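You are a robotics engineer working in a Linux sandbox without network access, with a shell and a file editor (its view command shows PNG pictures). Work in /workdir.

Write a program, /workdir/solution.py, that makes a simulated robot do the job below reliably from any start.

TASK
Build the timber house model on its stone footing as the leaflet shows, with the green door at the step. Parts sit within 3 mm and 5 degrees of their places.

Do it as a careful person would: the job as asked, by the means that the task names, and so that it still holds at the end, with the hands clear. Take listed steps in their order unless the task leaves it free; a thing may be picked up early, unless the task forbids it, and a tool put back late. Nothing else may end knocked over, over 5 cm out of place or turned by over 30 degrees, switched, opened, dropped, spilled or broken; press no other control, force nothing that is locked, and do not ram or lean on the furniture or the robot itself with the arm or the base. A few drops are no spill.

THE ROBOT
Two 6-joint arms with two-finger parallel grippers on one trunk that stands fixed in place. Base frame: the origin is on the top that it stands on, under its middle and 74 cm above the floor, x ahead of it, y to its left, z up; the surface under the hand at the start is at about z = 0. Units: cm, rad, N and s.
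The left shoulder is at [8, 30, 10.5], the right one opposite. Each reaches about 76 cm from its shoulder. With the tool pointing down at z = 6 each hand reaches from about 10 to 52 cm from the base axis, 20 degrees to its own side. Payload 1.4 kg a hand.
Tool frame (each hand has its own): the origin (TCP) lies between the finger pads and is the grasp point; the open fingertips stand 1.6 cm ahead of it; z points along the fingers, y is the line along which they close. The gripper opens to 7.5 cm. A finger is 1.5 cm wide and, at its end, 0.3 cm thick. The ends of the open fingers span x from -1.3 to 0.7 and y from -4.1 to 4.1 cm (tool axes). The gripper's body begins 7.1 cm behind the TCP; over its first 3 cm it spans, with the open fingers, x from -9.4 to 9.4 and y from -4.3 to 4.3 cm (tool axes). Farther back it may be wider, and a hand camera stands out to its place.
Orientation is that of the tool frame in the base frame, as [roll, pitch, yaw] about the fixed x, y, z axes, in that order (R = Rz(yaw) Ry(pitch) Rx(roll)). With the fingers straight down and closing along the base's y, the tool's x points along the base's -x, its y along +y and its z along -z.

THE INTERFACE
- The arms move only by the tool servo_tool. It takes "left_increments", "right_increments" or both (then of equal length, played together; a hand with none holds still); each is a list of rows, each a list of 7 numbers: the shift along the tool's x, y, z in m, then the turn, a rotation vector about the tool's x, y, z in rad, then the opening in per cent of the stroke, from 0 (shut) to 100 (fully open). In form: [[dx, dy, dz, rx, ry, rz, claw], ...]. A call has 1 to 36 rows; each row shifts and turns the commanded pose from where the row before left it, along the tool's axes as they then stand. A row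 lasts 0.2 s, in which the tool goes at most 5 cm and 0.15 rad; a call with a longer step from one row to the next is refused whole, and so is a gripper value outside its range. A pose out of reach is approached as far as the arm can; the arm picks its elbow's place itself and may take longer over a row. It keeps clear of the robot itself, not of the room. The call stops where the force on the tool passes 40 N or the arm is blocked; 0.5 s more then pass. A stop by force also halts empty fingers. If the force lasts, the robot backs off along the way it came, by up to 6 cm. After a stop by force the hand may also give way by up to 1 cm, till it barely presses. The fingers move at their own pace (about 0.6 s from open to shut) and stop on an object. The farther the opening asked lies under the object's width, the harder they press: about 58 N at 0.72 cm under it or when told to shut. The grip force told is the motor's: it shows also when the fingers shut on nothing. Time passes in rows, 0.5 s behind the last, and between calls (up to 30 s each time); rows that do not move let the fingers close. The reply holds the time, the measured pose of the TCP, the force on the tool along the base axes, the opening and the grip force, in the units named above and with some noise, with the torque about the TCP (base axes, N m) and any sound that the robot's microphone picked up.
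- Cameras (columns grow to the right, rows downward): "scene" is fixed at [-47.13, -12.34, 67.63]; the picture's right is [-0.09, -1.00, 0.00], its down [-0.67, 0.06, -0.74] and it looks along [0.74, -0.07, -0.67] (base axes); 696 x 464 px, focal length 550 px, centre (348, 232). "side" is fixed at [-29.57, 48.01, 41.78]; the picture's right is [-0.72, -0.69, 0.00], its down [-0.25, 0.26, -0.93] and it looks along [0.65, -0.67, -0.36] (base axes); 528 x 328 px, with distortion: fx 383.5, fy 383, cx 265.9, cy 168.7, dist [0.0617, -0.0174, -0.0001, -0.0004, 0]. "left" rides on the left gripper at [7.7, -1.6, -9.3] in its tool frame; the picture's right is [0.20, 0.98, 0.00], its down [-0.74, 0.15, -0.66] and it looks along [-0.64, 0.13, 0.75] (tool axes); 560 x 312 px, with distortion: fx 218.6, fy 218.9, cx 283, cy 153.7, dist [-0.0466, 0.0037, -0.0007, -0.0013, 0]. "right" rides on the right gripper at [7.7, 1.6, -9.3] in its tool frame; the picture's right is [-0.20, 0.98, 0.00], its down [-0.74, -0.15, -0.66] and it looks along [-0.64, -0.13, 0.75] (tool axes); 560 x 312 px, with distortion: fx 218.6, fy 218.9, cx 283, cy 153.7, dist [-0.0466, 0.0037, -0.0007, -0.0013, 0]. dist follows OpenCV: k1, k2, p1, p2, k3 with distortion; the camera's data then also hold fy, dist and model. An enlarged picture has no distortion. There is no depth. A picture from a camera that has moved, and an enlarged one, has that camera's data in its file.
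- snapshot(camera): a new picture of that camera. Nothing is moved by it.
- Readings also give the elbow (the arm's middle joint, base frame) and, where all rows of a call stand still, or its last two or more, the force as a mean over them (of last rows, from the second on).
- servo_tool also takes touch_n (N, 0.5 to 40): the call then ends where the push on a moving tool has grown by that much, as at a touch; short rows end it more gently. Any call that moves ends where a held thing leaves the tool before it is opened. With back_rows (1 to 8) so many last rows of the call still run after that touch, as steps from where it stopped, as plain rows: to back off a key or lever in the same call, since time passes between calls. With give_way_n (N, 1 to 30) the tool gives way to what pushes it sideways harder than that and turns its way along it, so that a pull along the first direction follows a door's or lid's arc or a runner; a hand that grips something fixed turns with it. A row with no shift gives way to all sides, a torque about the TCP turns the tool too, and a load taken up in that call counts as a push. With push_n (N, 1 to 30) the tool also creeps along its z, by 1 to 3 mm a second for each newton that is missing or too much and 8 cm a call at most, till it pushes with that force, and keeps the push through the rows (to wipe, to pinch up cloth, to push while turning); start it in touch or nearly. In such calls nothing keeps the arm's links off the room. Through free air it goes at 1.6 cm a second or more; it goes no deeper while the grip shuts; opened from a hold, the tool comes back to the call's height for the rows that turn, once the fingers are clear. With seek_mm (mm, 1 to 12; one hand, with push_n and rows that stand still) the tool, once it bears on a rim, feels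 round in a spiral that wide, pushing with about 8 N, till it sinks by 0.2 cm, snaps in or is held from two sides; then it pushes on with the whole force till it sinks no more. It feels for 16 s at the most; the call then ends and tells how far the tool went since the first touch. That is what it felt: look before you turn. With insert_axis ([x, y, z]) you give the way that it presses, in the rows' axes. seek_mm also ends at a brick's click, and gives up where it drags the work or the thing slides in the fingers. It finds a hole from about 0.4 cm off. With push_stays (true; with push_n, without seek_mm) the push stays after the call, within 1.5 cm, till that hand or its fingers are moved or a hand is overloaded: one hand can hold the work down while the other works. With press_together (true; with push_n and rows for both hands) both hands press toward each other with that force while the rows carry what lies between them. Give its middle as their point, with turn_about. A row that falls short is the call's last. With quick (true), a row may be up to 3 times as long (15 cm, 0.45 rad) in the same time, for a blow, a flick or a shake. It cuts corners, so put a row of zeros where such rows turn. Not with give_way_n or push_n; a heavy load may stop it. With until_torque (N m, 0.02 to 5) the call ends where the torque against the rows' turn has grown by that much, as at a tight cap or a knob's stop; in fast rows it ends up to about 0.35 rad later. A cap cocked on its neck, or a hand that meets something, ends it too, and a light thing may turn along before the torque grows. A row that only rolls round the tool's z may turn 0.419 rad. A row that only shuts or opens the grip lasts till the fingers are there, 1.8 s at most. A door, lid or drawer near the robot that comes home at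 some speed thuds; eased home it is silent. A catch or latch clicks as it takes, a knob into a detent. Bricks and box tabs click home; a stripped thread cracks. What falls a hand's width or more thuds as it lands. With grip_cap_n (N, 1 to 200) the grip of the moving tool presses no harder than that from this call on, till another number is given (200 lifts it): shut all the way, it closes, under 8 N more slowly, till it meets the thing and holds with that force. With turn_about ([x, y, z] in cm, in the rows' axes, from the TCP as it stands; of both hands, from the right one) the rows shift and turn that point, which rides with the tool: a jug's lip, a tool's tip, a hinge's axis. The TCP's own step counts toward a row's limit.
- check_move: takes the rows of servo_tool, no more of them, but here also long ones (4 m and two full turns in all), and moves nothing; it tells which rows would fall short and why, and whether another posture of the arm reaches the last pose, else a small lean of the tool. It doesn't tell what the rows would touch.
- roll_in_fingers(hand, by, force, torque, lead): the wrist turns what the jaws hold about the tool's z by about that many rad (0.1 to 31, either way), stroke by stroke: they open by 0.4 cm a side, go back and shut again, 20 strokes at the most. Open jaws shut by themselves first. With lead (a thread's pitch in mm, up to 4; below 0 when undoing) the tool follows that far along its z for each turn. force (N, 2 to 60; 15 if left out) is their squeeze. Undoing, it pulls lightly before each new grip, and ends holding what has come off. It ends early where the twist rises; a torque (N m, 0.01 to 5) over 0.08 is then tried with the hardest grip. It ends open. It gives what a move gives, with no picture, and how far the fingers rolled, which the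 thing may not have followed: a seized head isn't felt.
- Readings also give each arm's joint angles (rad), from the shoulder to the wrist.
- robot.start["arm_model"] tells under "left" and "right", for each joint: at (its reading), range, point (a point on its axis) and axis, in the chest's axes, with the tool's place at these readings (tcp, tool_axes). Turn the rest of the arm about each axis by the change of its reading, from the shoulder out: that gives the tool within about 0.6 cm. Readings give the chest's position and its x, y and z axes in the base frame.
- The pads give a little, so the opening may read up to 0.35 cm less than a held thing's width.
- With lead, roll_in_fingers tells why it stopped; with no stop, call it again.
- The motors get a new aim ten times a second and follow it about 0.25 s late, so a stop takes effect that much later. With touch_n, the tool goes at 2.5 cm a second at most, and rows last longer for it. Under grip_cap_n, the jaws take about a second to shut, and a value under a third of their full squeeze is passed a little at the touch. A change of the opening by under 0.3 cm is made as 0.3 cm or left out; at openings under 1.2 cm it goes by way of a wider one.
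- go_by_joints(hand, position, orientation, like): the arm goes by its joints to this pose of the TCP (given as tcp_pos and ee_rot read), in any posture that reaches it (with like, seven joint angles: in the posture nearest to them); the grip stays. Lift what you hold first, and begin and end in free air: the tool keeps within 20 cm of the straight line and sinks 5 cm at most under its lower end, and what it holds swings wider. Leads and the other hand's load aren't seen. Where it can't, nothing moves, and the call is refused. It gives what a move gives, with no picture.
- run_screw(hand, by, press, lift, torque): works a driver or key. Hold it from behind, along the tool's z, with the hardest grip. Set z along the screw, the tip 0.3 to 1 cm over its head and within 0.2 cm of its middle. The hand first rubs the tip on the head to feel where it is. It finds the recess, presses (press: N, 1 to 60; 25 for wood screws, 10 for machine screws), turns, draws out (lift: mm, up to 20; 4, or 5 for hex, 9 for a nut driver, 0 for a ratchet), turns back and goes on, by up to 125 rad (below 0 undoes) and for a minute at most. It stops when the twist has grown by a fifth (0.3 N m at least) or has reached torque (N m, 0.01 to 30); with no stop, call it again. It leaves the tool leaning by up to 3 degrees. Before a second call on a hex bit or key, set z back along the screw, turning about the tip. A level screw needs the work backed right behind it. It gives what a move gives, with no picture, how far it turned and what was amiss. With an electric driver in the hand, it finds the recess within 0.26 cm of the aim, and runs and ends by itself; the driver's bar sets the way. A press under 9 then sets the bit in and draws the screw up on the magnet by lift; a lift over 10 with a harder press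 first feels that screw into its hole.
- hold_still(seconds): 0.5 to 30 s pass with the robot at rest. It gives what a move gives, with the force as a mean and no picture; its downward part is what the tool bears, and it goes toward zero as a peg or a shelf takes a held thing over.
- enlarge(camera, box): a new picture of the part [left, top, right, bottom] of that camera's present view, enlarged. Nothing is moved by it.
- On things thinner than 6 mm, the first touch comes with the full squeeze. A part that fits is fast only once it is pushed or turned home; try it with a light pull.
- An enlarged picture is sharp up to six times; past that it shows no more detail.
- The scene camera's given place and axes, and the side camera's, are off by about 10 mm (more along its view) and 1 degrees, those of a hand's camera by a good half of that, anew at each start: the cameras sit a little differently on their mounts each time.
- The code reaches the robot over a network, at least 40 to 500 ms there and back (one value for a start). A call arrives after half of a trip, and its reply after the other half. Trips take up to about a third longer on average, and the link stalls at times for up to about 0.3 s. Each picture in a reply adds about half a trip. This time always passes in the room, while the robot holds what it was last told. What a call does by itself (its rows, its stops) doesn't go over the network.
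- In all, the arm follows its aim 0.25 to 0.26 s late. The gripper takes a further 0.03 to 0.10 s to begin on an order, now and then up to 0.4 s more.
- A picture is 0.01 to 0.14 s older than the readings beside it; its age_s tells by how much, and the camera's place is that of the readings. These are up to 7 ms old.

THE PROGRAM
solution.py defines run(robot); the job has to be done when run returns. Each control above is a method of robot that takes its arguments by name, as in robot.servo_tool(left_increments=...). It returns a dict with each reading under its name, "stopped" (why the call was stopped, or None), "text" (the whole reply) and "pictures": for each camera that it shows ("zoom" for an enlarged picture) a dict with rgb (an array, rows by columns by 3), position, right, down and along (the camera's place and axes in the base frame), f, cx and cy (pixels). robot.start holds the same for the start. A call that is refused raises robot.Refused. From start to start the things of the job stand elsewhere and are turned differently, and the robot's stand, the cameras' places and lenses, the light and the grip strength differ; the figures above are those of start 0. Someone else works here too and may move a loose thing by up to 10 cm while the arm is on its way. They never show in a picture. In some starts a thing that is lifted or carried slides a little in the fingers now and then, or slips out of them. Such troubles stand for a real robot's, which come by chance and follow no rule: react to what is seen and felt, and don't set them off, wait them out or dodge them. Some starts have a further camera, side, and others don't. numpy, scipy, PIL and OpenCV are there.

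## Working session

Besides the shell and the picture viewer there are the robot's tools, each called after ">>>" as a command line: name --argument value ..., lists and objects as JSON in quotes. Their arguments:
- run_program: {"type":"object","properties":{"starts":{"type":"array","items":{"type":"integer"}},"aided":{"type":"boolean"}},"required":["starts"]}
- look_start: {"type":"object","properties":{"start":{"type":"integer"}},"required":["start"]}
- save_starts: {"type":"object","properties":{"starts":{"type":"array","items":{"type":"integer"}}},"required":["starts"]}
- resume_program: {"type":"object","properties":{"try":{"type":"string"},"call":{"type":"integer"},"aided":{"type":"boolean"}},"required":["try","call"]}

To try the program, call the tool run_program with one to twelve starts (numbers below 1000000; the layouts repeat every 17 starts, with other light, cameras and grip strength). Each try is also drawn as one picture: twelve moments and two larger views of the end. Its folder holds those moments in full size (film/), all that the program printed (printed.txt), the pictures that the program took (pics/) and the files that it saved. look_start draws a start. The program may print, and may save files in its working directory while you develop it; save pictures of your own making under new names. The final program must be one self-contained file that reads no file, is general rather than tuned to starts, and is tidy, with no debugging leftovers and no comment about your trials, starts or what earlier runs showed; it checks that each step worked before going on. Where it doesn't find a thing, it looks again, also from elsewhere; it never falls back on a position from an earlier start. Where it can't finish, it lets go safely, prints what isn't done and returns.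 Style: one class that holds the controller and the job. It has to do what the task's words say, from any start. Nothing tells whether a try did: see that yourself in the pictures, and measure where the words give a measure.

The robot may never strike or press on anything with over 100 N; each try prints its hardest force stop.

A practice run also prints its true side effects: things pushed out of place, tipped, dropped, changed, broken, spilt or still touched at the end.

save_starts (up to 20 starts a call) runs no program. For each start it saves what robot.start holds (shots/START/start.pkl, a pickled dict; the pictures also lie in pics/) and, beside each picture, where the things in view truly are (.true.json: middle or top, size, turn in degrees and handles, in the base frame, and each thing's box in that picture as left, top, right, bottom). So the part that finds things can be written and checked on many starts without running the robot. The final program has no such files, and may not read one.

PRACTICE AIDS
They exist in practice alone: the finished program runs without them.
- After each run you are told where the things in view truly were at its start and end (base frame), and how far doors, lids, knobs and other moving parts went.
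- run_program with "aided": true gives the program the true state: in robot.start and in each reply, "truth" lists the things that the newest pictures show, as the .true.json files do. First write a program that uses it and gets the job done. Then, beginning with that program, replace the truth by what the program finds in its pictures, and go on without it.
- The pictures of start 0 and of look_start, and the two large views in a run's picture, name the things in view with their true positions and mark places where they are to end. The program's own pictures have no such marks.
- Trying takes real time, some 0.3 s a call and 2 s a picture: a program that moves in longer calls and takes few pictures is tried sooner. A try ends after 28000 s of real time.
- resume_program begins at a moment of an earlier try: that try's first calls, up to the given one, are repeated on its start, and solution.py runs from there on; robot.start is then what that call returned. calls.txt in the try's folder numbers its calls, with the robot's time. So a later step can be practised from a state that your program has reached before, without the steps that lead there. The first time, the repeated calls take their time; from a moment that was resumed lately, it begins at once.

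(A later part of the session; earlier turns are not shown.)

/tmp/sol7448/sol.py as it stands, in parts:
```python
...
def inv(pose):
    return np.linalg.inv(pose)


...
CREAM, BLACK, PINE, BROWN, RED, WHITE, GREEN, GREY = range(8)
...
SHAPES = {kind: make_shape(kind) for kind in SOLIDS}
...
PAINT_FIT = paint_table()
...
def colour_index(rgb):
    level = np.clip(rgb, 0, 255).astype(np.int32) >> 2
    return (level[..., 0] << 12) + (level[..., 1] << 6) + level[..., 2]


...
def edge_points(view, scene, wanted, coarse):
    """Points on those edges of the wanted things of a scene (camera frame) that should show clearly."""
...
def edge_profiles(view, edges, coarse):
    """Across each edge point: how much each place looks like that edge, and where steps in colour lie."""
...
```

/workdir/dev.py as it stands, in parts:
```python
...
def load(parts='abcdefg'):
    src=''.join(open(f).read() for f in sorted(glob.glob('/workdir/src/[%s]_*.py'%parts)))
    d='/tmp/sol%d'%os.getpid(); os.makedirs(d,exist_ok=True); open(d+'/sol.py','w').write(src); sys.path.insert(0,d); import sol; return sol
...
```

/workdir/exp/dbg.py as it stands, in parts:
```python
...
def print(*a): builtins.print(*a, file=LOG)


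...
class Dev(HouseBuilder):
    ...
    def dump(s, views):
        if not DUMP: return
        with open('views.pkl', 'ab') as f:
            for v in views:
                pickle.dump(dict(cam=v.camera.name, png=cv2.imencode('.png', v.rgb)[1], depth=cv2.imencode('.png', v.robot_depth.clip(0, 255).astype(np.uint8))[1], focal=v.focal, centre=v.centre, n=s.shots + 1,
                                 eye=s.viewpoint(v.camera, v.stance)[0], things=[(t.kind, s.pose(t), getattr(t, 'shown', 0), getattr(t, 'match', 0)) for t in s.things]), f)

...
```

```bash
cd /workdir && for s in 52 57 60 61 62 63 64 67; do echo == $s; ./lg 025_start$s 170 | grep -E "doubt|REVIEW|TROUBLE|follow|TURNED" ; done
```

```text
== 52
   doubt [('post', 45, 0.65)] 
   follow 9.2 (np.float64(9.9), array([ 0.04,  0.04, -0.06,  0.  , -0.01,  0.  ])) [d10] 
   doubt [('leaflet', 13, -0.01)] [d12 c125] 
   doubt [('leaflet', 11, -0.01)] 
   doubt [('leaflet', 10, -0.06)] 
   doubt [('leaflet', 9, -0.05)] 
   doubt [('leaflet', 13, -0.05)] 
REVIEW leaflet [59.7 15.1 -0. ] 
   doubt [('leaflet', 7, -0.07)] [d22 c183] 
   doubt [('leaflet', 7, -0.06)] 
REVIEW leaflet [59.8 15.1 -0. ] 
   doubt [('leaflet', 12, 0.08)] 
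   doubt [('leaflet', 13, 0.05)] 
   doubt [('leaflet', 22, 0.14)] 
REVIEW leaflet [59.8 15.1 -0. ] 
   doubt [('leaflet', 9, -0.04)] 
REVIEW leaflet [59.8 15.1 -0. ] 
   doubt [('plate', 28, 0.64)] 
   follow 5.3 (np.float64(5.7), array([ 0.03,  0.01, -0.02,  0.  ,  0.  , -0.  ])) [d102] 
   doubt [('leaflet', 8, -0.14)] [d124 c702] 
   doubt [('leaflet', 8, -0.02)] 
   doubt [('leaflet', 8, -0.07)] 
   doubt [('leaflet', 8, -0.02)] 
REVIEW leaflet [60.2 14.7 -0. ] 
   doubt [('post', 13, 0.05)] [d134 c760] 
   doubt [('post', 11, 0.08)] 
   doubt [('post', 14, 0.1)] 
REVIEW post [42.3 22.6  0.8] 
   doubt [('chimney', 12, 0.58)] 
   follow 1.5 (np.float64(2.7), array([-0.56,  0.03,  0.63, -0.  ,  0.17,  0.  ])) [d205] 
== 57
   doubt [('leaflet', 12, -0.02)] [d12 c131] 
   doubt [('leaflet', 9, -0.06)] 
   doubt [('leaflet', 8, -0.0)] 
   doubt [('leaflet', 12, 0.11)] 
REVIEW leaflet [60.4 14.4 -0. ] 
   doubt [('leaflet', 19, 0.1)] [d22 c186] 
   doubt [('leaflet', 12, 0.08)] 
   doubt [('leaflet', 8, -0.05)] 
   doubt [('leaflet', 19, 0.09)] 
REVIEW leaflet [60.5 14.5 -0. ] 
   doubt [('leaflet', 9, -0.06)] [d32 c245] 
REVIEW leaflet [60.5 14.4 -0. ] 
   doubt [('leaflet', 8, -0.01)] 
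REVIEW leaflet [60.5 14.4 -0. ] 
   doubt [('leaflet', 10, 0.0)] 
   doubt [('end wall', 13, 0.54)] 
   follow 1.2 (np.float64(8.0), array([ 0.18, -0.  ,  0.44,  0.01, -0.  , -0.  ])) [d64] 
   doubt [('leaflet', 21, 0.2)] [d65 c422] 
   doubt [('leaflet', 23, 0.13)] 
   doubt [('leaflet', 19, 0.15)] 
REVIEW leaflet [60.7 13.6 -0. ] 
   doubt [('post', 9, -0.02)] [d144 c830] 
   doubt [('post', 7, -0.07), ('ridge beam', 34, 0.21)] 
   follow -8.1 (np.float64(11.3), array([ 0.35, -0.  ,  0.39,  0.  ,  0.05, -0.  ])) [d147] 
   doubt [('post', 5, -0.24)] 
REVIEW post [44.2 19.4  0.8] 
== 60
   doubt [('post', 18, 0.66)] 
   follow 3.8 (np.float64(4.1), array([-0.02,  0.  ,  0.01, -0.  ,  0.  , -0.  ])) [d11] 
   doubt [('post', 28, 0.67)] 
   follow 6.2 (np.float64(7.0), array([-0.15,  0.02, -0.92,  0.  ,  0.01, -0.  ])) [d15] 
   doubt [('post', 27, 0.66)] 
   follow 5.6 (np.float64(6.5), array([-0.19,  0.02, -1.15,  0.  ,  0.01, -0.  ])) [d17] 
   doubt [('post', 20, 0.6)] 
   follow 3.0 (np.float64(3.1), array([ 0.05, -0.02, -0.04, -0.  , -0.  ,  0.  ])) [d24] 
   doubt [('post', 30, 0.65)] 
   follow 5.9 (np.float64(7.1), array([-0.23,  0.01, -0.85,  0.  ,  0.  , -0.  ])) [d28] 
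   doubt [('post', 28, 0.67)] 
   follow 6.2 (np.float64(9.5), array([-0.33,  0.  , -1.14, -0.  ,  0.  , -0.  ])) [d30] 
   doubt [('post', 25, 0.67)] 
   follow 5.4 (np.float64(6.8), array([-0.26,  0.04, -0.83,  0.02,  0.06, -0.01])) [d40] 
   doubt [('post', 25, 0.65)] 
   follow 5.1 (np.float64(7.3), array([-0.35,  0.07, -1.06,  0.03,  0.07, -0.  ])) [d42] 
   doubt [('end wall', 13, 0.62)] 
   follow 2.2 (np.float64(3.4), array([-0.01,  0.01,  0.01,  0.  ,  0.01, -0.  ])) [d99] 
   doubt [('post', 11, 0.01)] [d148 c746] 
   doubt [('post', 11, 0.02)] 
   doubt [('post', 10, 0.04)] 
REVIEW post [36.8 22.3  0.8] 
   doubt [('leaflet', 10, 0.01)] 
REVIEW leaflet [59.5 18.4  0. ] 
   doubt [('chimney', 11, 0.58)] 
   follow 1.5 (np.float64(1.5), array([-0.29, -0.  ,  0.43,  0.  , -0.02, -0.  ])) [d181] 
   doubt [('chimney', 20, 0.68)] [d183 c933] 
   follow 4.5 (np.float64(4.9), array([ 0.01,  0.01, -0.  ,  0.  , -0.01,  0.  ])) [d184] 
   doubt [('chimney', 20, 0.56)] 
   follow 2.2 (np.float64(2.3), array([ 0.01, -0.  ,  0.01,  0.  , -0.01, -0.  ])) [d186] 
   doubt [('chimney', 22, 0.45)] 
   follow -0.1 (np.float64(1.5), array([-0.08,  0.  ,  0.03, -0.  ,  0.12,  0.  ])) [d188] 
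TROUBLE the chimney does not go in 
   doubt [('chimney', 23, 0.62)] [d190 c954] 
   follow 3.9 (np.float64(4.9), array([-0.02, -0.  ,  0.02,  0.  , -0.  ,  0.  ])) [d191] 
   doubt [('chimney', 24, 0.56)] 
   follow 2.7 (np.float64(3.0), array([-0.01, -0.  ,  0.01,  0.  , -0.  , -0.  ])) [d193] 
   doubt [('chimney', 26, 0.51)] 
   follow 1.5 (np.float64(1.9), array([ 0.  ,  0.01,  0.04,  0.  , -0.01,  0.  ])) [d195] 
   doubt [('chimney', 28, 0.46)] 
   follow 0.4 [] [d197] 
== 61
TROUBLE the left arm was stopped: stopped in row 6 (left hand): the held thing left the tool; the commanded pose is now the measured one 
REVIEW post [18.9 48.2  7.8] 
   doubt [('post', 18, 0.64)] 
   follow 3.5 (np.float64(4.5), array([-0.  , -0.01, -0.01, -0.  , -0.  , -0.  ])) [d42] 
   doubt [('post', 46, 0.62)] 
   follow 7.7 (np.float64(12.8), array([ 0.06, -0.02, -0.01, -0.  ,  0.01, -0.01])) [d45] 
   doubt [('post', 78, 0.07)] 
TROUBLE the end wall does not go in 
REVIEW post [28.2 18.5  0.8] 
   doubt [('end wall', 48, 0.53)] 
   follow 3.7 (np.float64(27.1), array([ 0.16,  0.  ,  0.37, -0.  , -0.  , -0.  ])) [d104] 
   doubt [('end wall', 16, 0.52)] 
   follow 1.1 (np.float64(2.1), array([ 0.02,  0.03, -0.01,  0.01, -0.01,  0.  ])) [d110] 
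   doubt [('end wall', 13, 0.64)] 
   follow 2.4 (np.float64(2.6), array([ 0.02,  0.02, -0.02,  0.  ,  0.  , -0.  ])) [d124] 
   doubt [('post', 8, -0.02)] 
   doubt [('post', 12, 0.04)] [d174 c993] 
   doubt [('post', 10, 0.06)] 
REVIEW post [34.8 22.9  0.8] 
TROUBLE the left arm was stopped: stopped in row 6 (left hand): the held thing left the tool; the commanded pose is now the measured one 
REVIEW roof [ 46.1 -13.4  12.1] 
== 62
   doubt [('leaflet', 12, -0.06)] [d14 c138] 
   doubt [('leaflet', 11, -0.07), ('post', 42, 0.67)] 
   follow 9.1 (np.float64(9.9), array([ 0.04,  0.  ,  0.01,  0.  , -0.01, -0.  ])) [d16] 
   doubt [('leaflet', 10, -0.08), ('post', 21, 0.63)] 
   follow 3.8 (np.float64(5.5), array([-0.12,  0.01, -0.98,  0.  , -0.  ,  0.  ])) [d18] 
   doubt [('leaflet', 10, -0.06), ('post', 20, 0.62)] 
   follow 3.3 (np.float64(4.2), array([-0.18,  0.  , -1.12,  0.  ,  0.01,  0.  ])) [d20] 
   doubt [('leaflet', 13, -0.06)] 
REVIEW leaflet [60.3 10.1 -0. ] 
   doubt [('post', 43, 0.7)] 
   follow 10.5 (np.float64(10.5), array([-0.02, -0.02, -0.08, -0.01, -0.01, -0.  ])) [d26] 
   doubt [('leaflet', 17, 0.14), ('post', 26, 0.57)] 
   follow 3.1 (np.float64(3.7), array([ 0.01, -0.01, -0.06,  0.  ,  0.  ,  0.  ])) [d30] 
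   doubt [('post', 11, 0.66)] 
   follow 2.3 (np.float64(3.7), array([-0.21, -0.  , -0.77,  0.  ,  0.  ,  0.  ])) [d32] 
   doubt [('post', 10, 0.63)] 
   follow 1.8 (np.float64(2.6), array([-0.28,  0.  , -0.95,  0.  ,  0.  ,  0.  ])) [d34] 
REVIEW leaflet [60.1 10.  -0. ] 
   doubt [('leaflet', 15, 0.06)] 
   doubt [('leaflet', 16, 0.03)] 
REVIEW leaflet [60.1 10.  -0. ] 
   doubt [('end wall', 13, 0.58)] 
   follow 1.7 (np.float64(1.8), array([ 0.01,  0.01, -0.02,  0.  ,  0.  , -0.  ])) [d101] 
   doubt [('plate', 12, 0.07)] 
TROUBLE the plate is not where it was 
REVIEW plate [ 24.5 -13.7   0. ] 
   doubt [('plate', 25, -0.01)] 
TROUBLE the plate is not where it was 
REVIEW plate [ 24.5 -13.6   0. ] 
   doubt [('post', 9, 0.0)] [d160 c810] 
   doubt [('post', 9, 0.04)] 
   doubt [('post', 8, 0.0)] 
   doubt [('post', 8, -0.02)] 
   doubt [('post', 12, 0.07)] 
REVIEW post [43.6 18.7  0.8] 
   doubt [('chimney', 13, 0.65)] 
   follow 2.6 (np.float64(3.1), array([ 0.07,  0.02, -0.04,  0.01, -0.01,  0.  ])) [d249] 
   doubt [('chimney', 14, 0.6)] 
   follow 2.0 (np.float64(2.1), array([ 0.02, -0.  , -0.  ,  0.  , -0.  , -0.01])) [d252] 
TROUBLE the chimney does not go in 
   doubt [('chimney', 20, 0.64)] 
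   follow 3.8 (np.float64(4.9), array([ 0.11, -0.03, -0.08, -0.01, -0.  ,  0.  ])) [d256] 
   doubt [('chimney', 25, 0.58)] 
   follow 3.3 (np.float64(5.3), array([ 0.12, -0.05, -0.1 , -0.  , -0.01,  0.  ])) [d258] 
   doubt [('chimney', 26, 0.63)] 
   follow 4.7 (np.float64(5.8), array([ 0.08, -0.04, -0.05, -0.  , -0.  ,  0.  ])) [d260] 
== 63
   doubt [('post', 44, 0.64)] 
   follow 8.6 (np.float64(10.6), array([-0.04, -0.02, -0.07, -0.02, -0.01,  0.01])) [d10] 
   doubt [('leaflet', 8, 0.0)] 
   doubt [('post', 15, 0.69)] 
   follow 3.6 (np.float64(5.8), array([-0.19, -0.  , -0.82,  0.  ,  0.  , -0.  ])) [d16] 
   doubt [('post', 15, 0.65)] 
   follow 3.0 (np.float64(3.2), array([ 0.03, -0.  , -0.  ,  0.  , -0.  ,  0.  ])) [d18] 
REVIEW leaflet [60.  14.4  0. ] 
   doubt [('leaflet', 12, 0.01)] [d25 c186] 
   doubt [('leaflet', 9, 0.05)] 
   doubt [('leaflet', 10, 0.06)] 
   doubt [('leaflet', 16, 0.1)] 
REVIEW leaflet [59.8 14.4  0. ] 
   doubt [('window wall', 29, 0.65)] 
   follow 5.7 (np.float64(14.4), array([ 0.21, -0.01,  0.45, -0.  ,  0.01,  0.  ])) [d56] 
   doubt [('end wall', 18, 0.68)] 
   follow 4.1 (np.float64(4.8), array([0.07, 0.03, 0.03, 0.01, 0.  , 0.  ])) [d75] 
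   doubt [('end wall', 25, 0.63)] 
   follow 4.5 (np.float64(3.7), array([ 0.02,  0.  ,  0.  ,  0.  , -0.  ,  0.  ])) [d89] 
   doubt [('plate', 29, 0.54)] 
   follow 2.5 (np.float64(2.9), array([ 0.02,  0.01,  0.01, -0.  , -0.  , -0.  ])) [d118] 
   doubt [('post', 15, 0.05)] [d140 c732] 
   doubt [('post', 14, 0.03)] 
   doubt [('post', 14, 0.06)] 
   doubt [('post', 13, 0.1)] 
   doubt [('post', 13, 0.11)] 
   doubt [('post', 14, 0.08)] 
REVIEW post [44.6 20.1  0.8] 
   doubt [('leaflet', 10, -0.02)] 
TROUBLE the roof is not where it was 
REVIEW roof [ 48.  -21.6   0. ] 
REVIEW leaflet [59.8 14.4 -0. ] 
   doubt [('leaflet', 12, 0.08)] 
REVIEW leaflet [59.8 14.4 -0. ] 
   doubt [('chimney', 13, 0.41)] 
   follow -0.6 (np.float64(2.7), array([-0.61, -0.01,  0.39, -0.  ,  0.53, -0.  ])) [d235] 
   doubt [('chimney', 9, 0.26)] 
   follow -1.7 (np.float64(1.3), array([ 0.81, -0.02, -0.17,  0.  , -0.54, -0.  ])) [d237] 
   doubt [('chimney', 22, 0.63)] [d238 c1137] 
   follow 3.9 (np.float64(4.2), array([-0.  ,  0.01,  0.03, -0.  ,  0.  ,  0.01])) [d239] 
TROUBLE the chimney has slid in the fingers 
   doubt [('chimney', 10, 0.65)] 
   follow 2.0 (np.float64(2.8), array([ 0.04,  0.  , -0.04, -0.  , -0.05,  0.01])) [d241] 
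   doubt [('chimney', 25, 0.66)] 
   follow 5.3 (np.float64(5.9), array([ 0.02,  0.01, -0.05, -0.  , -0.  ,  0.01])) [d244] 
   doubt [('chimney', 27, 0.56)] 
   follow 3.0 (np.float64(3.4), array([-0.03,  0.  ,  0.04, -0.  ,  0.01,  0.  ])) [d246] 
   doubt [('chimney', 29, 0.46)] 
   follow 0.3 (np.float64(1.6), array([-0.44,  0.01,  0.36, -0.  ,  0.25,  0.  ])) [d248] 
== 64
   doubt [('leaflet', 16, 0.07)] [d11 c154] 
   doubt [('leaflet', 16, 0.03)] 
   doubt [('leaflet', 14, 0.01)] 
   doubt [('leaflet', 14, -0.03)] 
   doubt [('leaflet', 17, 0.13)] 
REVIEW leaflet [57.8 13.4 -0. ] 
   doubt [('post', 54, 0.63)] 
   follow 9.8 (np.float64(11.2), array([ 0.04, -0.  , -0.03,  0.01, -0.01,  0.  ])) [d30] 
   doubt [('post', 23, 0.66)] 
   follow 4.8 (np.float64(5.2), array([ 0.13, -0.  , -0.95, -0.  ,  0.01,  0.  ])) [d46] 
   doubt [('post', 24, 0.63)] 
   follow 4.3 (np.float64(4.6), array([ 0.23, -0.  , -1.12, -0.  , -0.  ,  0.01])) [d48] 
   doubt [('end wall', 24, 0.6)] 
   follow 3.6 (np.float64(4.0), array([ 0.  ,  0.  ,  0.03, -0.  ,  0.  ,  0.  ])) [d75] 
   doubt [('end wall', 13, 0.69)] 
   follow 3.0 (np.float64(2.8), array([ 0.  , -0.01,  0.02, -0.  ,  0.01,  0.01])) [d82] 
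   doubt [('leaflet', 9, -0.03), ('end wall', 24, 0.6)] 
   follow 3.8 (np.float64(4.0), array([-0.  , -0.01,  0.02, -0.  ,  0.01, -0.01])) [d89] 
   doubt [('post', 20, 0.17)] 
REVIEW leaflet [57.6 13.3 -0. ] 
REVIEW post [40.7 22.5  0.8] 
   doubt [('leaflet', 7, -0.37)] 
   doubt [('post', 11, 0.06)] 
   doubt [('post', 11, 0.03)] 
REVIEW leaflet [57.9 13.6 -0. ] 
REVIEW post [40.7 22.6  0.8] 
   doubt [('post', 17, 0.04)] [d142 c784] 
   doubt [('post', 16, 0.03)] 
   doubt [('post', 16, 0.03)] 
   doubt [('post', 17, 0.04)] 
   doubt [('post', 17, 0.02)] 
REVIEW post [40.7 22.6  0.8] 
   doubt [('ridge beam', 29, 0.66)] 
   follow 6.1 (np.float64(6.9), array([-0.02,  0.  , -0.01,  0.  ,  0.  ,  0.  ])) [d190] 
   doubt [('ridge beam', 30, 0.68)] 
   follow 6.8 (np.float64(6.9), array([-0.01,  0.01,  0.03,  0.  ,  0.  ,  0.  ])) [d192] 
   doubt [('ridge beam', 29, 0.69)] 
   follow 7.0 (np.float64(7.6), array([ 0.02, -0.  , -0.03, -0.  , -0.  , -0.  ])) [d194] 
   doubt [('ridge beam', 27, 0.66)] 
   follow 5.9 (np.float64(6.3), array([ 0.01,  0.  , -0.02, -0.  , -0.  ,  0.  ])) [d196] 
   doubt [('leaflet', 19, 0.08)] 
REVIEW leaflet [58.  13.2  0. ] 
   doubt [('chimney', 18, 0.56)] 
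   follow 2.1 (np.float64(2.5), array([-0.06,  0.01,  0.04,  0.  , -0.  ,  0.  ])) [d221] 
   doubt [('chimney', 23, 0.68)] [d223 c1212] 
   follow 5.1 (np.float64(5.7), array([ 0.12,  0.  ,  0.09, -0.  ,  0.  , -0.01])) [d224] 
   doubt [('chimney', 24, 0.58)] 
   follow 3.2 (np.float64(4.5), array([ 0.01, -0.02, -0.03, -0.  ,  0.  ,  0.  ])) [d226] 
   doubt [('chimney', 28, 0.63)] 
   follow 5.0 (np.float64(5.6), array([-0.01, -0.  ,  0.01,  0.  , -0.  ,  0.  ])) [d228] 
   doubt [('chimney', 30, 0.65)] 
   follow 5.9 (np.float64(5.6), array([ 0.02, -0.01, -0.02, -0.  , -0.  , -0.  ])) [d230] 
== 67
   doubt [('leaflet', 18, 0.16)] 
   doubt [('post', 19, 0.46)] 
   follow 0.1 (np.float64(11.9), array([-0.27,  0.02, -0.75,  0.  ,  0.  ,  0.  ])) [d28] 
TROUBLE the post has slid in the fingers 
   doubt [('post', 25, 0.56)] 
   follow 2.6 (np.float64(13.1), array([ 0.24, -0.01,  0.84,  0.  , -0.01,  0.01])) [d30] 
TROUBLE the post has slid in the fingers 
REVIEW leaflet [58.7 12.5 -0. ] 
   doubt [('leaflet', 14, 0.1)] [d42 c301] 
   doubt [('leaflet', 11, 0.08)] 
   doubt [('leaflet', 11, 0.08)] 
   doubt [('leaflet', 11, 0.07)] 
REVIEW leaflet [58.7 12.5 -0. ] 
   doubt [('end wall', 23, 0.69)] 
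   follow 5.4 (np.float64(5.7), array([-0.01, -0.01,  0.01,  0.  ,  0.  , -0.  ])) [d93] 
   doubt [('end wall', 21, 0.6)] 
   follow 3.2 (np.float64(3.7), array([ 0.  ,  0.  ,  0.01,  0.  , -0.  , -0.  ])) [d107] 
   doubt [('post', 12, 0.08)] [d170 c937] 
   doubt [('post', 11, 0.09)] 
   doubt [('post', 11, 0.09)] 
   doubt [('post', 10, 0.05)] 
REVIEW post [39.1 21.3  0.8] 
   doubt [('chimney', 12, 0.39)] 
   follow -0.8 (np.float64(1.7), array([ 0.74, -0.04, -0.52, -0.  , -0.32, -0.  ])) [d227] 
   doubt [('chimney', 14, 0.43)] 
   follow -0.2 (np.float64(1.9), array([-0.31,  0.02,  0.46, -0.  ,  0.1 ,  0.01])) [d229] 
   doubt [('chimney', 17, 0.38)] [d230 c1206] 
   follow -1.1 [] [d231] 
   doubt [('chimney', 17, 0.36)] 
   follow -1.5 [] [d233] 
   doubt [('chimney', 17, 0.35)] 
   follow -1.6 [] [d235] 
TROUBLE the chimney does not go in 
   doubt [('chimney', 13, 0.43)] 
   follow -0.3 (np.float64(3.2), array([-0.46,  0.02,  0.57,  0.  ,  0.26,  0.  ])) [d237] 
TROUBLE the chimney has slid in the fingers 
   doubt [('chimney', 10, 0.61)] 
   follow 1.5 (np.float64(2.6), array([ 0.36, -0.02, -0.12, -0.  , -0.24,  0.  ])) [d240] 
   doubt [('chimney', 23, 0.62)] 
   follow 4.0 (np.float64(4.3), array([ 0.03, -0.01, -0.04,  0.  , -0.  , -0.  ])) [d243] 
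   doubt [('chimney', 22, 0.62)] 
   follow 3.8 (np.float64(4.0), array([-0., -0.,  0.,  0., -0., -0.])) [d245] 
   doubt [('chimney', 24, 0.6)] 
   follow 3.6 (np.float64(3.7), array([-0.  , -0.01,  0.  , -0.01, -0.  , -0.  ])) [d247] 
   doubt [('chimney', 25, 0.58)] 
   follow 3.2 (np.float64(3.5), array([-0.02,  0.  ,  0.01, -0.01,  0.01,  0.  ])) [d249] 
```

```bash
cd /workdir && cat > /tmp/ev.py <<'E'
from dev import *
import sol
def views(run):
    with open(f'/workdir/runs/{run}/views.pkl','rb') as f:
        while True:
            try: d=pickle.load(f)
            except EOFError: return
            yield d
def mk(d):
    dep=cv2.imdecode(d['depth'],-1).astype(np.float32); dep[dep>254]=1e3
    return Record(rgb=cv2.imdecode(d['png'],-1),focal=d['focal'],centre=d['centre'],robot_depth=dep)
E
cat > /tmp/e1.py <<'E'
from ev import *
for run in ('022_start14','022_start17','022_start2','022_start11'):
    L=[(d['n'],d['cam'],[(k,round(s),round(m,2)) for k,p,s,m in d['things'] if s>6 and m<0.55]) for d in views(run)]
    print(run,len(L),L[-1][0])
    seen=set()
    for n,c,b in L:
        if b and n not in seen: print('  ',n,b,end=';'); seen.add(n)
    print()
E
PYTHONPATH=/tmp ./py /tmp/e1.py | cut -c1-3000
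```

```text
Traceback (most recent call last):
  File "/tmp/e1.py", line 1, in <module>
    from ev import *
  File "/tmp/ev.py", line 1, in <module>
    from dev import *
  File "/workdir/dev.py", line 3, in <module>
    sys.path.insert(0,'/workdir'); from mont import mont
                                   ^^^^^^^^^^^^^^^^^^^^^
  File "/workdir/mont.py", line 1, in <module>
    import sys,cv2,numpy as np
ModuleNotFoundError: No module named 'cv2'
```

```bash
cd /workdir && ./py /tmp/e1.py | cut -c1-3000
```

```text
022_start14 549 213
   15 [('rack', 11, np.float64(0.41))];   17 [('leaflet', 7, np.float64(0.09))];   26 [('rack', 12, np.float64(0.32))];   32 [('leaflet', 10, np.float64(0.18))];   33 [('leaflet', 7, np.float64(0.28))];   36 [('leaflet', 9, np.float64(0.34))];   55 [('leaflet', 12, np.float64(0.23)), ('post', 19, np.float64(0.49))];   56 [('leaflet', 10, np.float64(0.22)), ('post', 19, np.float64(0.5))];   57 [('leaflet', 8, np.float64(0.19)), ('post', 16, np.float64(0.53))];   58 [('leaflet', 7, np.float64(0.18))];   59 [('leaflet', 10, np.float64(0.23))];   62 [('rack', 19, np.float64(0.2))];   63 [('rack', 19, np.float64(0.2))];   65 [('rack', 7, np.float64(0.45))];   66 [('leaflet', 10, np.float64(0.46)), ('rack', 8, np.float64(0.46))];   67 [('leaflet', 10, np.float64(0.35)), ('rack', 8, np.float64(0.45))];   68 [('leaflet', 10, np.float64(0.37)), ('rack', 8, np.float64(0.41))];   69 [('leaflet', 10, np.float64(0.24))];   70 [('leaflet', 10, np.float64(0.28))];   71 [('leaflet', 10, np.float64(0.31))];   72 [('leaflet', 10, np.float64(0.2))];   73 [('leaflet', 7, np.float64(0.16))];   74 [('leaflet', 10, np.float64(0.24))];   76 [('rack', 17, np.float64(0.52))];   78 [('rack', 28, np.float64(0.33))];   79 [('rack', 37, np.float64(0.46))];   80 [('leaflet',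 12, np.float64(0.47)), ('rack', 11, np.float64(0.48))];   81 [('leaflet', 10, np.float64(0.54)), ('rack', 6, np.float64(0.33))];   85 [('rack', 7, np.float64(0.01))];   86 [('rack', 9, np.float64(0.14))];   89 [('rack', 11, np.float64(0.15))];   90 [('rack', 11, np.float64(0.15))];   93 [('leaflet', 17, np.float64(0.4))];   94 [('leaflet', 15, np.float64(0.23))];   95 [('leaflet', 14, np.float64(0.22))];   96 [('leaflet', 13, np.float64(0.25))];   97 [('leaflet', 11, np.float64(0.24))];   98 [('leaflet', 8, np.float64(0.13))];   99 [('leaflet', 9, np.float64(0.18))];   101 [('rack', 16, np.float64(0.27))];   102 [('rack', 15, np.float64(0.45))];   103 [('rack', 61, np.float64(0.46))];   105 [('leaflet', 9, np.float64(0.52))];   106 [('leaflet', 9, np.float64(0.47))];   107 [('leaflet', 7, np.float64(0.4))];   108 [('leaflet', 6, np.float64(0.28))];   109 [('leaflet', 7, np.float64(0.27)), ('post', 36, np.float64(0.48))];   110 [('post', 19, np.float64(0.53))];   111 [('post', 28, np.float64(0.53))];   116 [('end wall', 18, np.float64(0.53))];   117 [('leaflet', 7, np.float64(0.49))];   126 [('window wall', 12, np.float64(0.52)), ('post', 9, np.float64(0.37))];   127 [('leaflet', 7, np.float64(0.52)), ('window wall', 21, np.float64(0.52))];   128 [('leaflet', 7, np.float64(0.46))];   129 [('leaflet', 7, np.float64(0.47))];   130 [('leaflet', 6, np.float64(0.43)), ('window wall', 24, np.float64(0.5)), ('post', 14, np.float64(0.53))];   131 [('window wall', 24, np.float64(0.51))];   132 [('leaflet', 6, np.float64(0.3))];   133 [('window wall', 6, np.float64(0.44)), ('post', 13, np.float64(0.49))];   136 [('leaflet', 7, np.float64(0.16))];   137 [('rack', 17, np.float64(0.42)), ('post', 8, np.float64(0.43))]; 
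022_start17 632 255
   15 [('leaflet', 7, np.float64(0.42))];   16 [('leaflet', 7, np.float64(0.37))];   17 [('leaflet', 7, np.float64(0.31))];   18 [('leaflet', 7, np.float64(0.3))];   19 [('leaflet', 7, np.float64(0.37))];   20 [('leaflet', 7, np.float64(0.22))];   24 [('rack', 14, np.float64(0.38))];   32 [('post', 12, np.float64(0.55))];   36 [('rack', 11, np.float64(0.46))];   48 [('post', 15, np.float64(0.31))];   71 [('post', 12, np.float64(0.46))];   82 [('leaflet', 9, np.float64(0.15))];   83 [('leaflet', 9, np.float64(0.18))];   84 [('leaflet', 9, np.float64(0.14))];   85 [('leaflet', 7, np.float64(0.04))];   86 [('leaflet', 7, np.float64(0.1))];   87 [('leaflet', 7, np.float64(0.1))];   89 [('footing', 11, np.float64(0.41)), ('rack', 17, np.float64(0.18)), ('end wall', 16, np.float64(0.16))];   90 [('rack', 19, np.float64(0.22))];   92 [('rack', 19, np.float64(0.22))];   96 [('leaflet', 22, np.float64(0.31))];   97 [('leaflet', 21, np.float64(0.25))];   98 [('leaflet', 22, np.float64(0.25))];   99 [('leaflet', 14, np.float64(0.26))];   101 [('leaflet', 14, np.float64(0.26))];   103 [('leaflet', 14, np.float64(0.26))];   105 [('leaflet', 14, np.float64(0.26))];   106 [('leaflet', 14, np.float64(0.26))];   108 [('rack', 14, np.float64(0.43))];   109 [('rack', 16, np.float64(0.38))];   110 [('rack', 16, np.float64(0.35))];   111 [('rack', 15, np.float64(0.34))];   112 [('leaflet', 15, np.float64(0.17))];   113 [('leaflet', 13, np.float64(0.16))];   114 [('leaflet', 11, np.float64(0.17))];   115 [('leaflet', 8, np.float64(0.26))];   117 [('window wall', 31, np.float64(0.53))];   120 [('window wall', 26, np.float64(0.39))];   122 [('rack', 22, np.float64(0.22))];   123 [('rack', 22, np.float64(0.22))];   124 [('rack', 22, np.float64(0.22))];   127 [('rack', 12, np.float64(0.12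))];   130 [('rack', 7, np.float64(0.07))];   131 [('rack', 26, np.float64(0.37)), ('door wall', 14, np.float64(0.2))];   132 [('rack', 26, np.float64(0.37))];   133 [('rack', 26, np.float64(0.37))];   134 [('rack', 26, np.float64(0.37))];   140 [('leaflet', 11, np.float64(0.14))];   141 [('leaflet', 7, np.float64(0.07))];   146 [('rack', 9, np.float64(0.44))];   147 [('rack', 19, np.float64(0.51))];   148 [('rack', 27, np.float64(0.27))];   156 [('window wall', 57, np.float64(0.54))];   162 [('post', 23, np.float64(0.52))];   164 [('leaflet', 11, np.float64(0.11)), ('end wall', 19, np.float64(0.51))];   165 [('leaflet', 11, np.float64(0.11)), ('end wall', 22, np.float64(0.53))];   173 [('post', 10, np.float64(0.28))];   174 [('window wall', 19, np.float64(0.36)), ('post', 15, np.float64(0.5))];   175 [('leaflet', 6, np.float64(0.45)), ('window wall', 22, np.float64(0.44)), ('post', 16, np.float64(0.53))];   176 [('leaflet', 7, np.float64(0.43)), ('window wall', 23, np.float64(0.33))];   177 [('leaflet', 7, np.float64(0.4)), ('window wall', 24, np.float64(0.39))];   178 [('window wall', 28, np.float64(0.5))];   182 [('window wall', 11, np.float64(0.55))];   184 [('rack', 17, np.float64(0.
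022_start2 306 122
   11 [('rack', 25, np.float64(0.5))];   13 [('leaflet', 8, np.float64(0.29)), ('rack', 13, np.float64(0.35))];   14 [('leaflet', 6, np.float64(0.4)), ('rack', 12, np.float64(0.43))];   16 [('rack', 11, np.float64(0.43))];   18 [('leaflet', 6, np.float64(0.52))];   19 [('leaflet', 7, np.float64(0.36)), ('rack', 17, np.float64(0.51))];   21 [('rack', 25, np.float64(0.37))];   22 [('rack', 21, np.float64(0.31))];   23 [('rack', 21, np.float64(0.31))];   24 [('rack', 17, np.float64(0.35))];   28 [('rack', 17, np.float64(0.48))];   30 [('leaflet', 9, np.float64(0.33)), ('rack', 19, np.float64(0.43))];   31 [('leaflet', 8, np.float64(0.42)), ('rack', 14, np.float64(0.46))];   32 [('leaflet', 7, np.float64(0.46)), ('rack', 12, np.float64(0.42))];   33 [('leaflet', 7, np.float64(0.46)), ('rack', 12, np.float64(0.41))];   34 [('leaflet', 7, np.float64(0.37)), ('rack', 17, np.float64(0.48))];   40 [('leaflet', 15, np.float64(0.23))];   41 [('leaflet', 14, np.float64(0.18))];   42 [('leaflet', 13, np.float64(0.22))];   43 [('leaflet', 12, np.float64(0.24))];   44 [('leaflet', 16, np.float64(0.3))];   48 [('rack', 9, np.float64(0.54))];   49 [('rack', 17, np.float64(0.5))];   50 [('leaflet', 7, np.float64(0.4)), ('rack', 11, np.float64(0.28)), ('window wall', 13, np.float64(0.52))];   51 [('rack', 11, np.float64(0.16))];   52 [('rack', 7, np.float64(0.22))];   53 [('rack', 6, np.float64(0.27))];   54 [('leaflet', 10, np.float64(0.39)), ('rack', 10, np.float64(0.44))];   59 [('plate', 7, np.float64(0.42))];   70 [('leaflet', 6, np.float64(0.49)), ('rack', 16, np.float64(0.17))];   71 [('rack', 16, np.float64(0.17))];   72 [('leaflet', 28, np.float64(0.54)), ('rack', 59, np.float64(0.38))];   81 [('leaflet', 17, np.float64(0.26)), ('rack', 10, np.float64(0.28))];   82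 [('leaflet', 12, np.float64(0.15)), ('rack', 7, np.float64(0.31))];   83 [('leaflet', 12, np.float64(0.15))];   84 [('leaflet', 12, np.float64(0.15))];   85 [('leaflet', 12, np.float64(0.15))];   87 [('leaflet', 10, np.float64(0.09))];   88 [('leaflet', 12, np.float64(0.12))];   90 [('rack', 20, np.float64(0.26))];   91 [('rack', 22, np.float64(0.33))];   92 [('leaflet', 17, np.float64(0.48)), ('rack', 58, np.float64(0.32)), ('window wall', 7, np.float64(0.54))];   94 [('leaflet', 12, np.float64(0.26)), ('rack', 38, np.float64(0.35))];   95 [('leaflet', 11, np.float64(0.32)), ('rack', 38, np.float64(0.35))];   96 [('leaflet', 9, np.float64(0.38)), ('rack', 38, np.float64(0.35))];   97 [('leaflet', 6, np.float64(0.44)), ('rack', 38, np.float64(0.35))];   98 [('rack', 13, np.float64(0.16))];   99 [('rack', 15, np.float64(0.35))];   100 [('rack', 23, np.float64(0.29))];   103 [('rack', 23, np.float64(0.23))];   104 [('rack', 23, np.float64(0.23))];   105 [('rack', 81, np.float64(0.31))];   107 [('post', 16, np.float64(0.51))];   109 [('leaflet', 22, np.float64(0.49)), ('rack', 16, np.float64(0.36))];   110 [('leaflet', 16, np.float64(0.49)), ('rack', 14, np.float64(0.39))];   111 [('leaflet', 13, n
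022_start11 103 45
   11 [('leaflet', 10, np.float64(0.16)), ('rack', 15, np.float64(0.55))];   13 [('rack', 11, np.float64(0.52))];   14 [('rack', 13, np.float64(0.54))];   15 [('rack', 12, np.float64(0.53))];   17 [('rack', 14, np.float64(0.53))];   19 [('rack', 15, np.float64(0.48))];   20 [('rack', 8, np.float64(0.48))];   24 [('leaflet', 9, np.float64(0.52))];   30 [('leaflet', 21, np.float64(0.23))];   35 [('rack', 16, np.float64(0.47)), ('post', 33, np.float64(0.53))];   36 [('rack', 17, np.float64(0.42))];   37 [('rack', 17, np.float64(0.34))];   38 [('rack', 16, np.float64(0.37))];   39 [('rack', 18, np.float64(0.36))];   40 [('rack', 12, np.float64(0.32))];
```

```bash
cd /workdir && cat >> /tmp/ev.py <<'E'
def scene_of(d): return [(SHAPES[k],inv(d['eye'])@p) for k,p,_,_ in d['things']]
def score(d,v=None,kinds=None):
    v=v or mk(d); want=[i for i,t in enumerate(d['things']) if not kinds or t[0] in kinds]
    if not want: return None
    e=edge_points(v,scene_of(d),want,1)
    if len(e.points)<4: return None
    out=edge_profiles(v,e,1); lk,pl=out[:2]
    hits=[np.minimum(2*(lk*np.exp(-.5*((pl-a)/1.15)**2)).max(1),1) for a in (0,-10,-5,5,10)]
    e.hit,e.chance=hits[0],0.8*np.mean(hits[1:],0); e.w=e.weights*np.where(e.paints[:,0]!=e.paints[:,1],1,.4)*(out[2] if len(out)>2 else 1)
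    e.lit=out[2] if len(out)>2 else np.ones(len(lk))
    return e
def sm(e,i):
    w=e.w*(e.thing==i); s=w@(1-e.chance); return s,w@(e.hit-e.chance)/max(s,1e-6)
def pic(d,e,gain=1,sc=1.5,only=None):
    v=mk(d); im=cv2.resize((255*(v.rgb[...,::-1]/255.)**(1/gain)).astype(np.uint8),None,fx=sc,fy=sc,interpolation=cv2.INTER_CUBIC)
    for u,g,t,l in zip(e.pixels,e.hit,e.thing,e.lit):
        if only is None or t==only: cv2.circle(im,tuple(((u+.5)*sc*8-4).astype(int)),9,(255,160,0) if l<.5 else (0,255,0) if g>.7 else (0,255,255) if g>.24 else (255,0,255),-1,cv2.LINE_AA,3)
    return im
def sheet(ims,w=2,size=(840,470)):
    T=[cv2.resize(i,size,interpolation=cv2.INTER_AREA) for i in ims]; T+=[0*T[0]]*(-len(T)%w)
    cv2.imwrite('/workdir/v/a.png',np.vstack([np.hstack(T[k:k+w]) for k in range(0,len(T),w)]))
def worst(runs,kind,count=4,gap=8,gain=1,lo=0,hi=999):
    C=[]
    for run in runs:
        for d in views(run):
            for i,t in enumerate(d['things']):
                if t[0]==kind and t[2]>5 and t[3]<0.7 and lo<=d['n']<=hi:
                    e=score(d,kinds=[kind])
                    if e is not None:
                        s,m=sm(e,i); C.append((s*(0.65-m),run,d['n'],s,m,i,d,e))
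                        C.sort(key=lambda c:-c[0]); C=C[:60]
    out=[]
    for c in C:
        if len(out)<count and not any(o[1]==c[1] and abs(o[2]-c[2])<gap for o in out): out.append(c)
    print([(c[1],c[2],c[6]['cam'],round(c[3]),round(float(c[4]),2)) for c in out])
    return [pic(c[6],c[7],gain,only=c[5]) for c in out]
E
cat > /tmp/e2.py <<'E'
from ev import *
sheet(worst(['022_start2','022_start17'],'rack',2,gain=1.3)+worst(['022_start2','022_start17'],'leaflet',2))
E
time ./py /tmp/e2.py
```

```text
[('022_start2', 117, 'left', 16, -0.02), ('022_start17', 134, 'right', 19, 0.24)]
[('022_start17', 164, 'side', 14, -0.18), ('022_start17', 199, 'right', 16, -0.07)]
real	0m12.038s
user	0m11.387s
sys	0m0.360s
```

View /workdir/v/a.png

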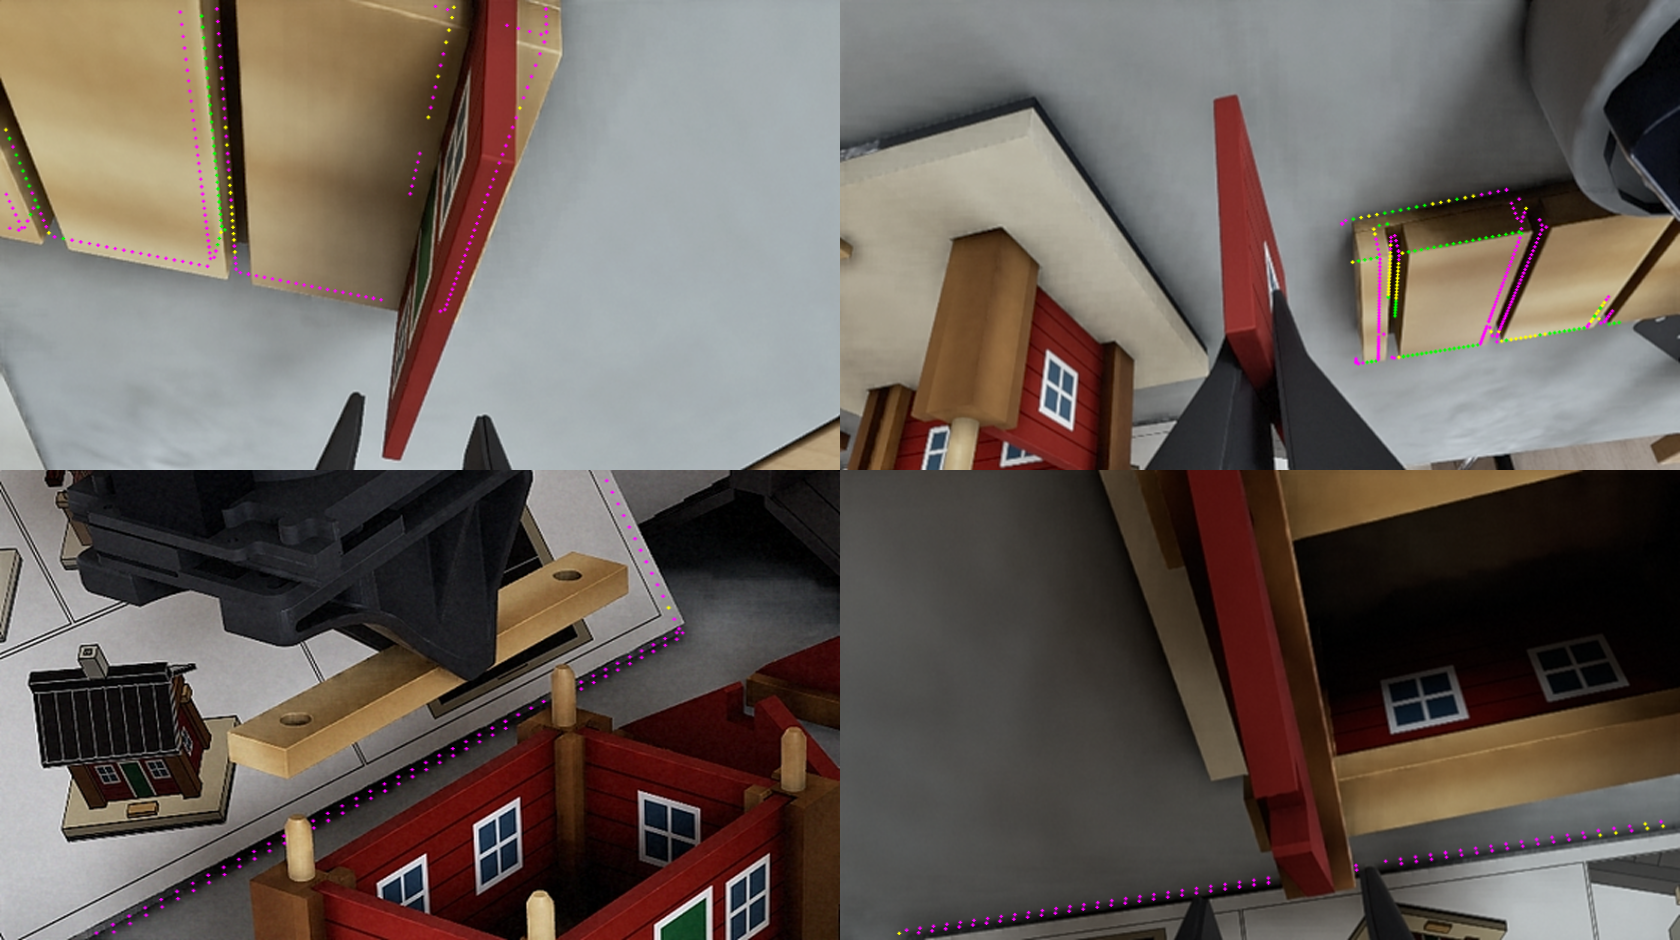

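```bash
cd /workdir && cat > /tmp/e3.py <<'E'
from ev import *
C={p:[] for p in range(8)}
for run in ('022_start14','022_start17','022_start2','022_start11'):
    for k,d in enumerate(views(run)):
        if k%2: continue
        v=mk(d); good=[i for i,t in enumerate(d['things']) if t[2]>4 and t[3]>0.45 and t[0] not in('leaflet','rack')]
        if not good: continue
        e=edge_points(v,scene_of(d),good,1)
        if len(e.points)<4: continue
        im=cv2.blur(v.rgb,(2,2))
        for side,way in((0,-1),(1,1)):
            px=(e.pixels+way*2.5*e.normals).astype(np.float32); col=cv2.remap(im,px[None],None,cv2.INTER_LINEAR)[0]
            for p in C: C[p].append(col[e.paints[:,side]==p][::3])
C={p:np.vstack(c) for p,c in C.items()}; pickle.dump(C,open('/tmp/cols.pkl','wb'))
E
./py /tmp/e3.py; cat > /tmp/e4.py <<'E'
from dev import *
C=pickle.load(open('/tmp/cols.pkl','rb')); T=[]
for p,c in C.items():
    f=PAINT_FIT[colour_index(c),p]; print('CREAM BLACK PINE BROWN RED WHITE GREEN GREY'.split()[p],len(c),'share sqrtfit>.4: %.2f'%(np.sqrt(f)>.4).mean())
    im=np.full((300,400,3),255,np.uint8); c=c[np.random.permutation(len(c))[:5000]].astype(float); f=PAINT_FIT[colour_index(c),p]
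    for x,g in zip(c,f):
        m=x.max()+1e-3; cv2.circle(im,(int(m*1.5),int(290-250*(x.min()+2)/(m+2))),1,(0,160,0) if g>.16 else (0,0,255),-1)
    cv2.putText(im,'CREAM BLACK PINE BROWN RED WHITE GREEN GREY'.split()[p],(5,15),0,.5,(0,0,0)); T.append(cv2.copyMakeBorder(im,1,1,1,1,0))
cv2.imwrite('v/a.png',np.vstack([np.hstack(T[:4]),np.hstack(T[4:])]))
E
./py /tmp/e4.py
```

```text
CREAM 53326 share sqrtfit>.4: 0.98
BLACK 32190 share sqrtfit>.4: 0.92
PINE 42518 share sqrtfit>.4: 0.97
BROWN 92198 share sqrtfit>.4: 0.96
RED 63392 share sqrtfit>.4: 0.98
WHITE 4425 share sqrtfit>.4: 0.68
GREEN 1630 share sqrtfit>.4: 0.84
GREY 13217 share sqrtfit>.4: 0.84
```

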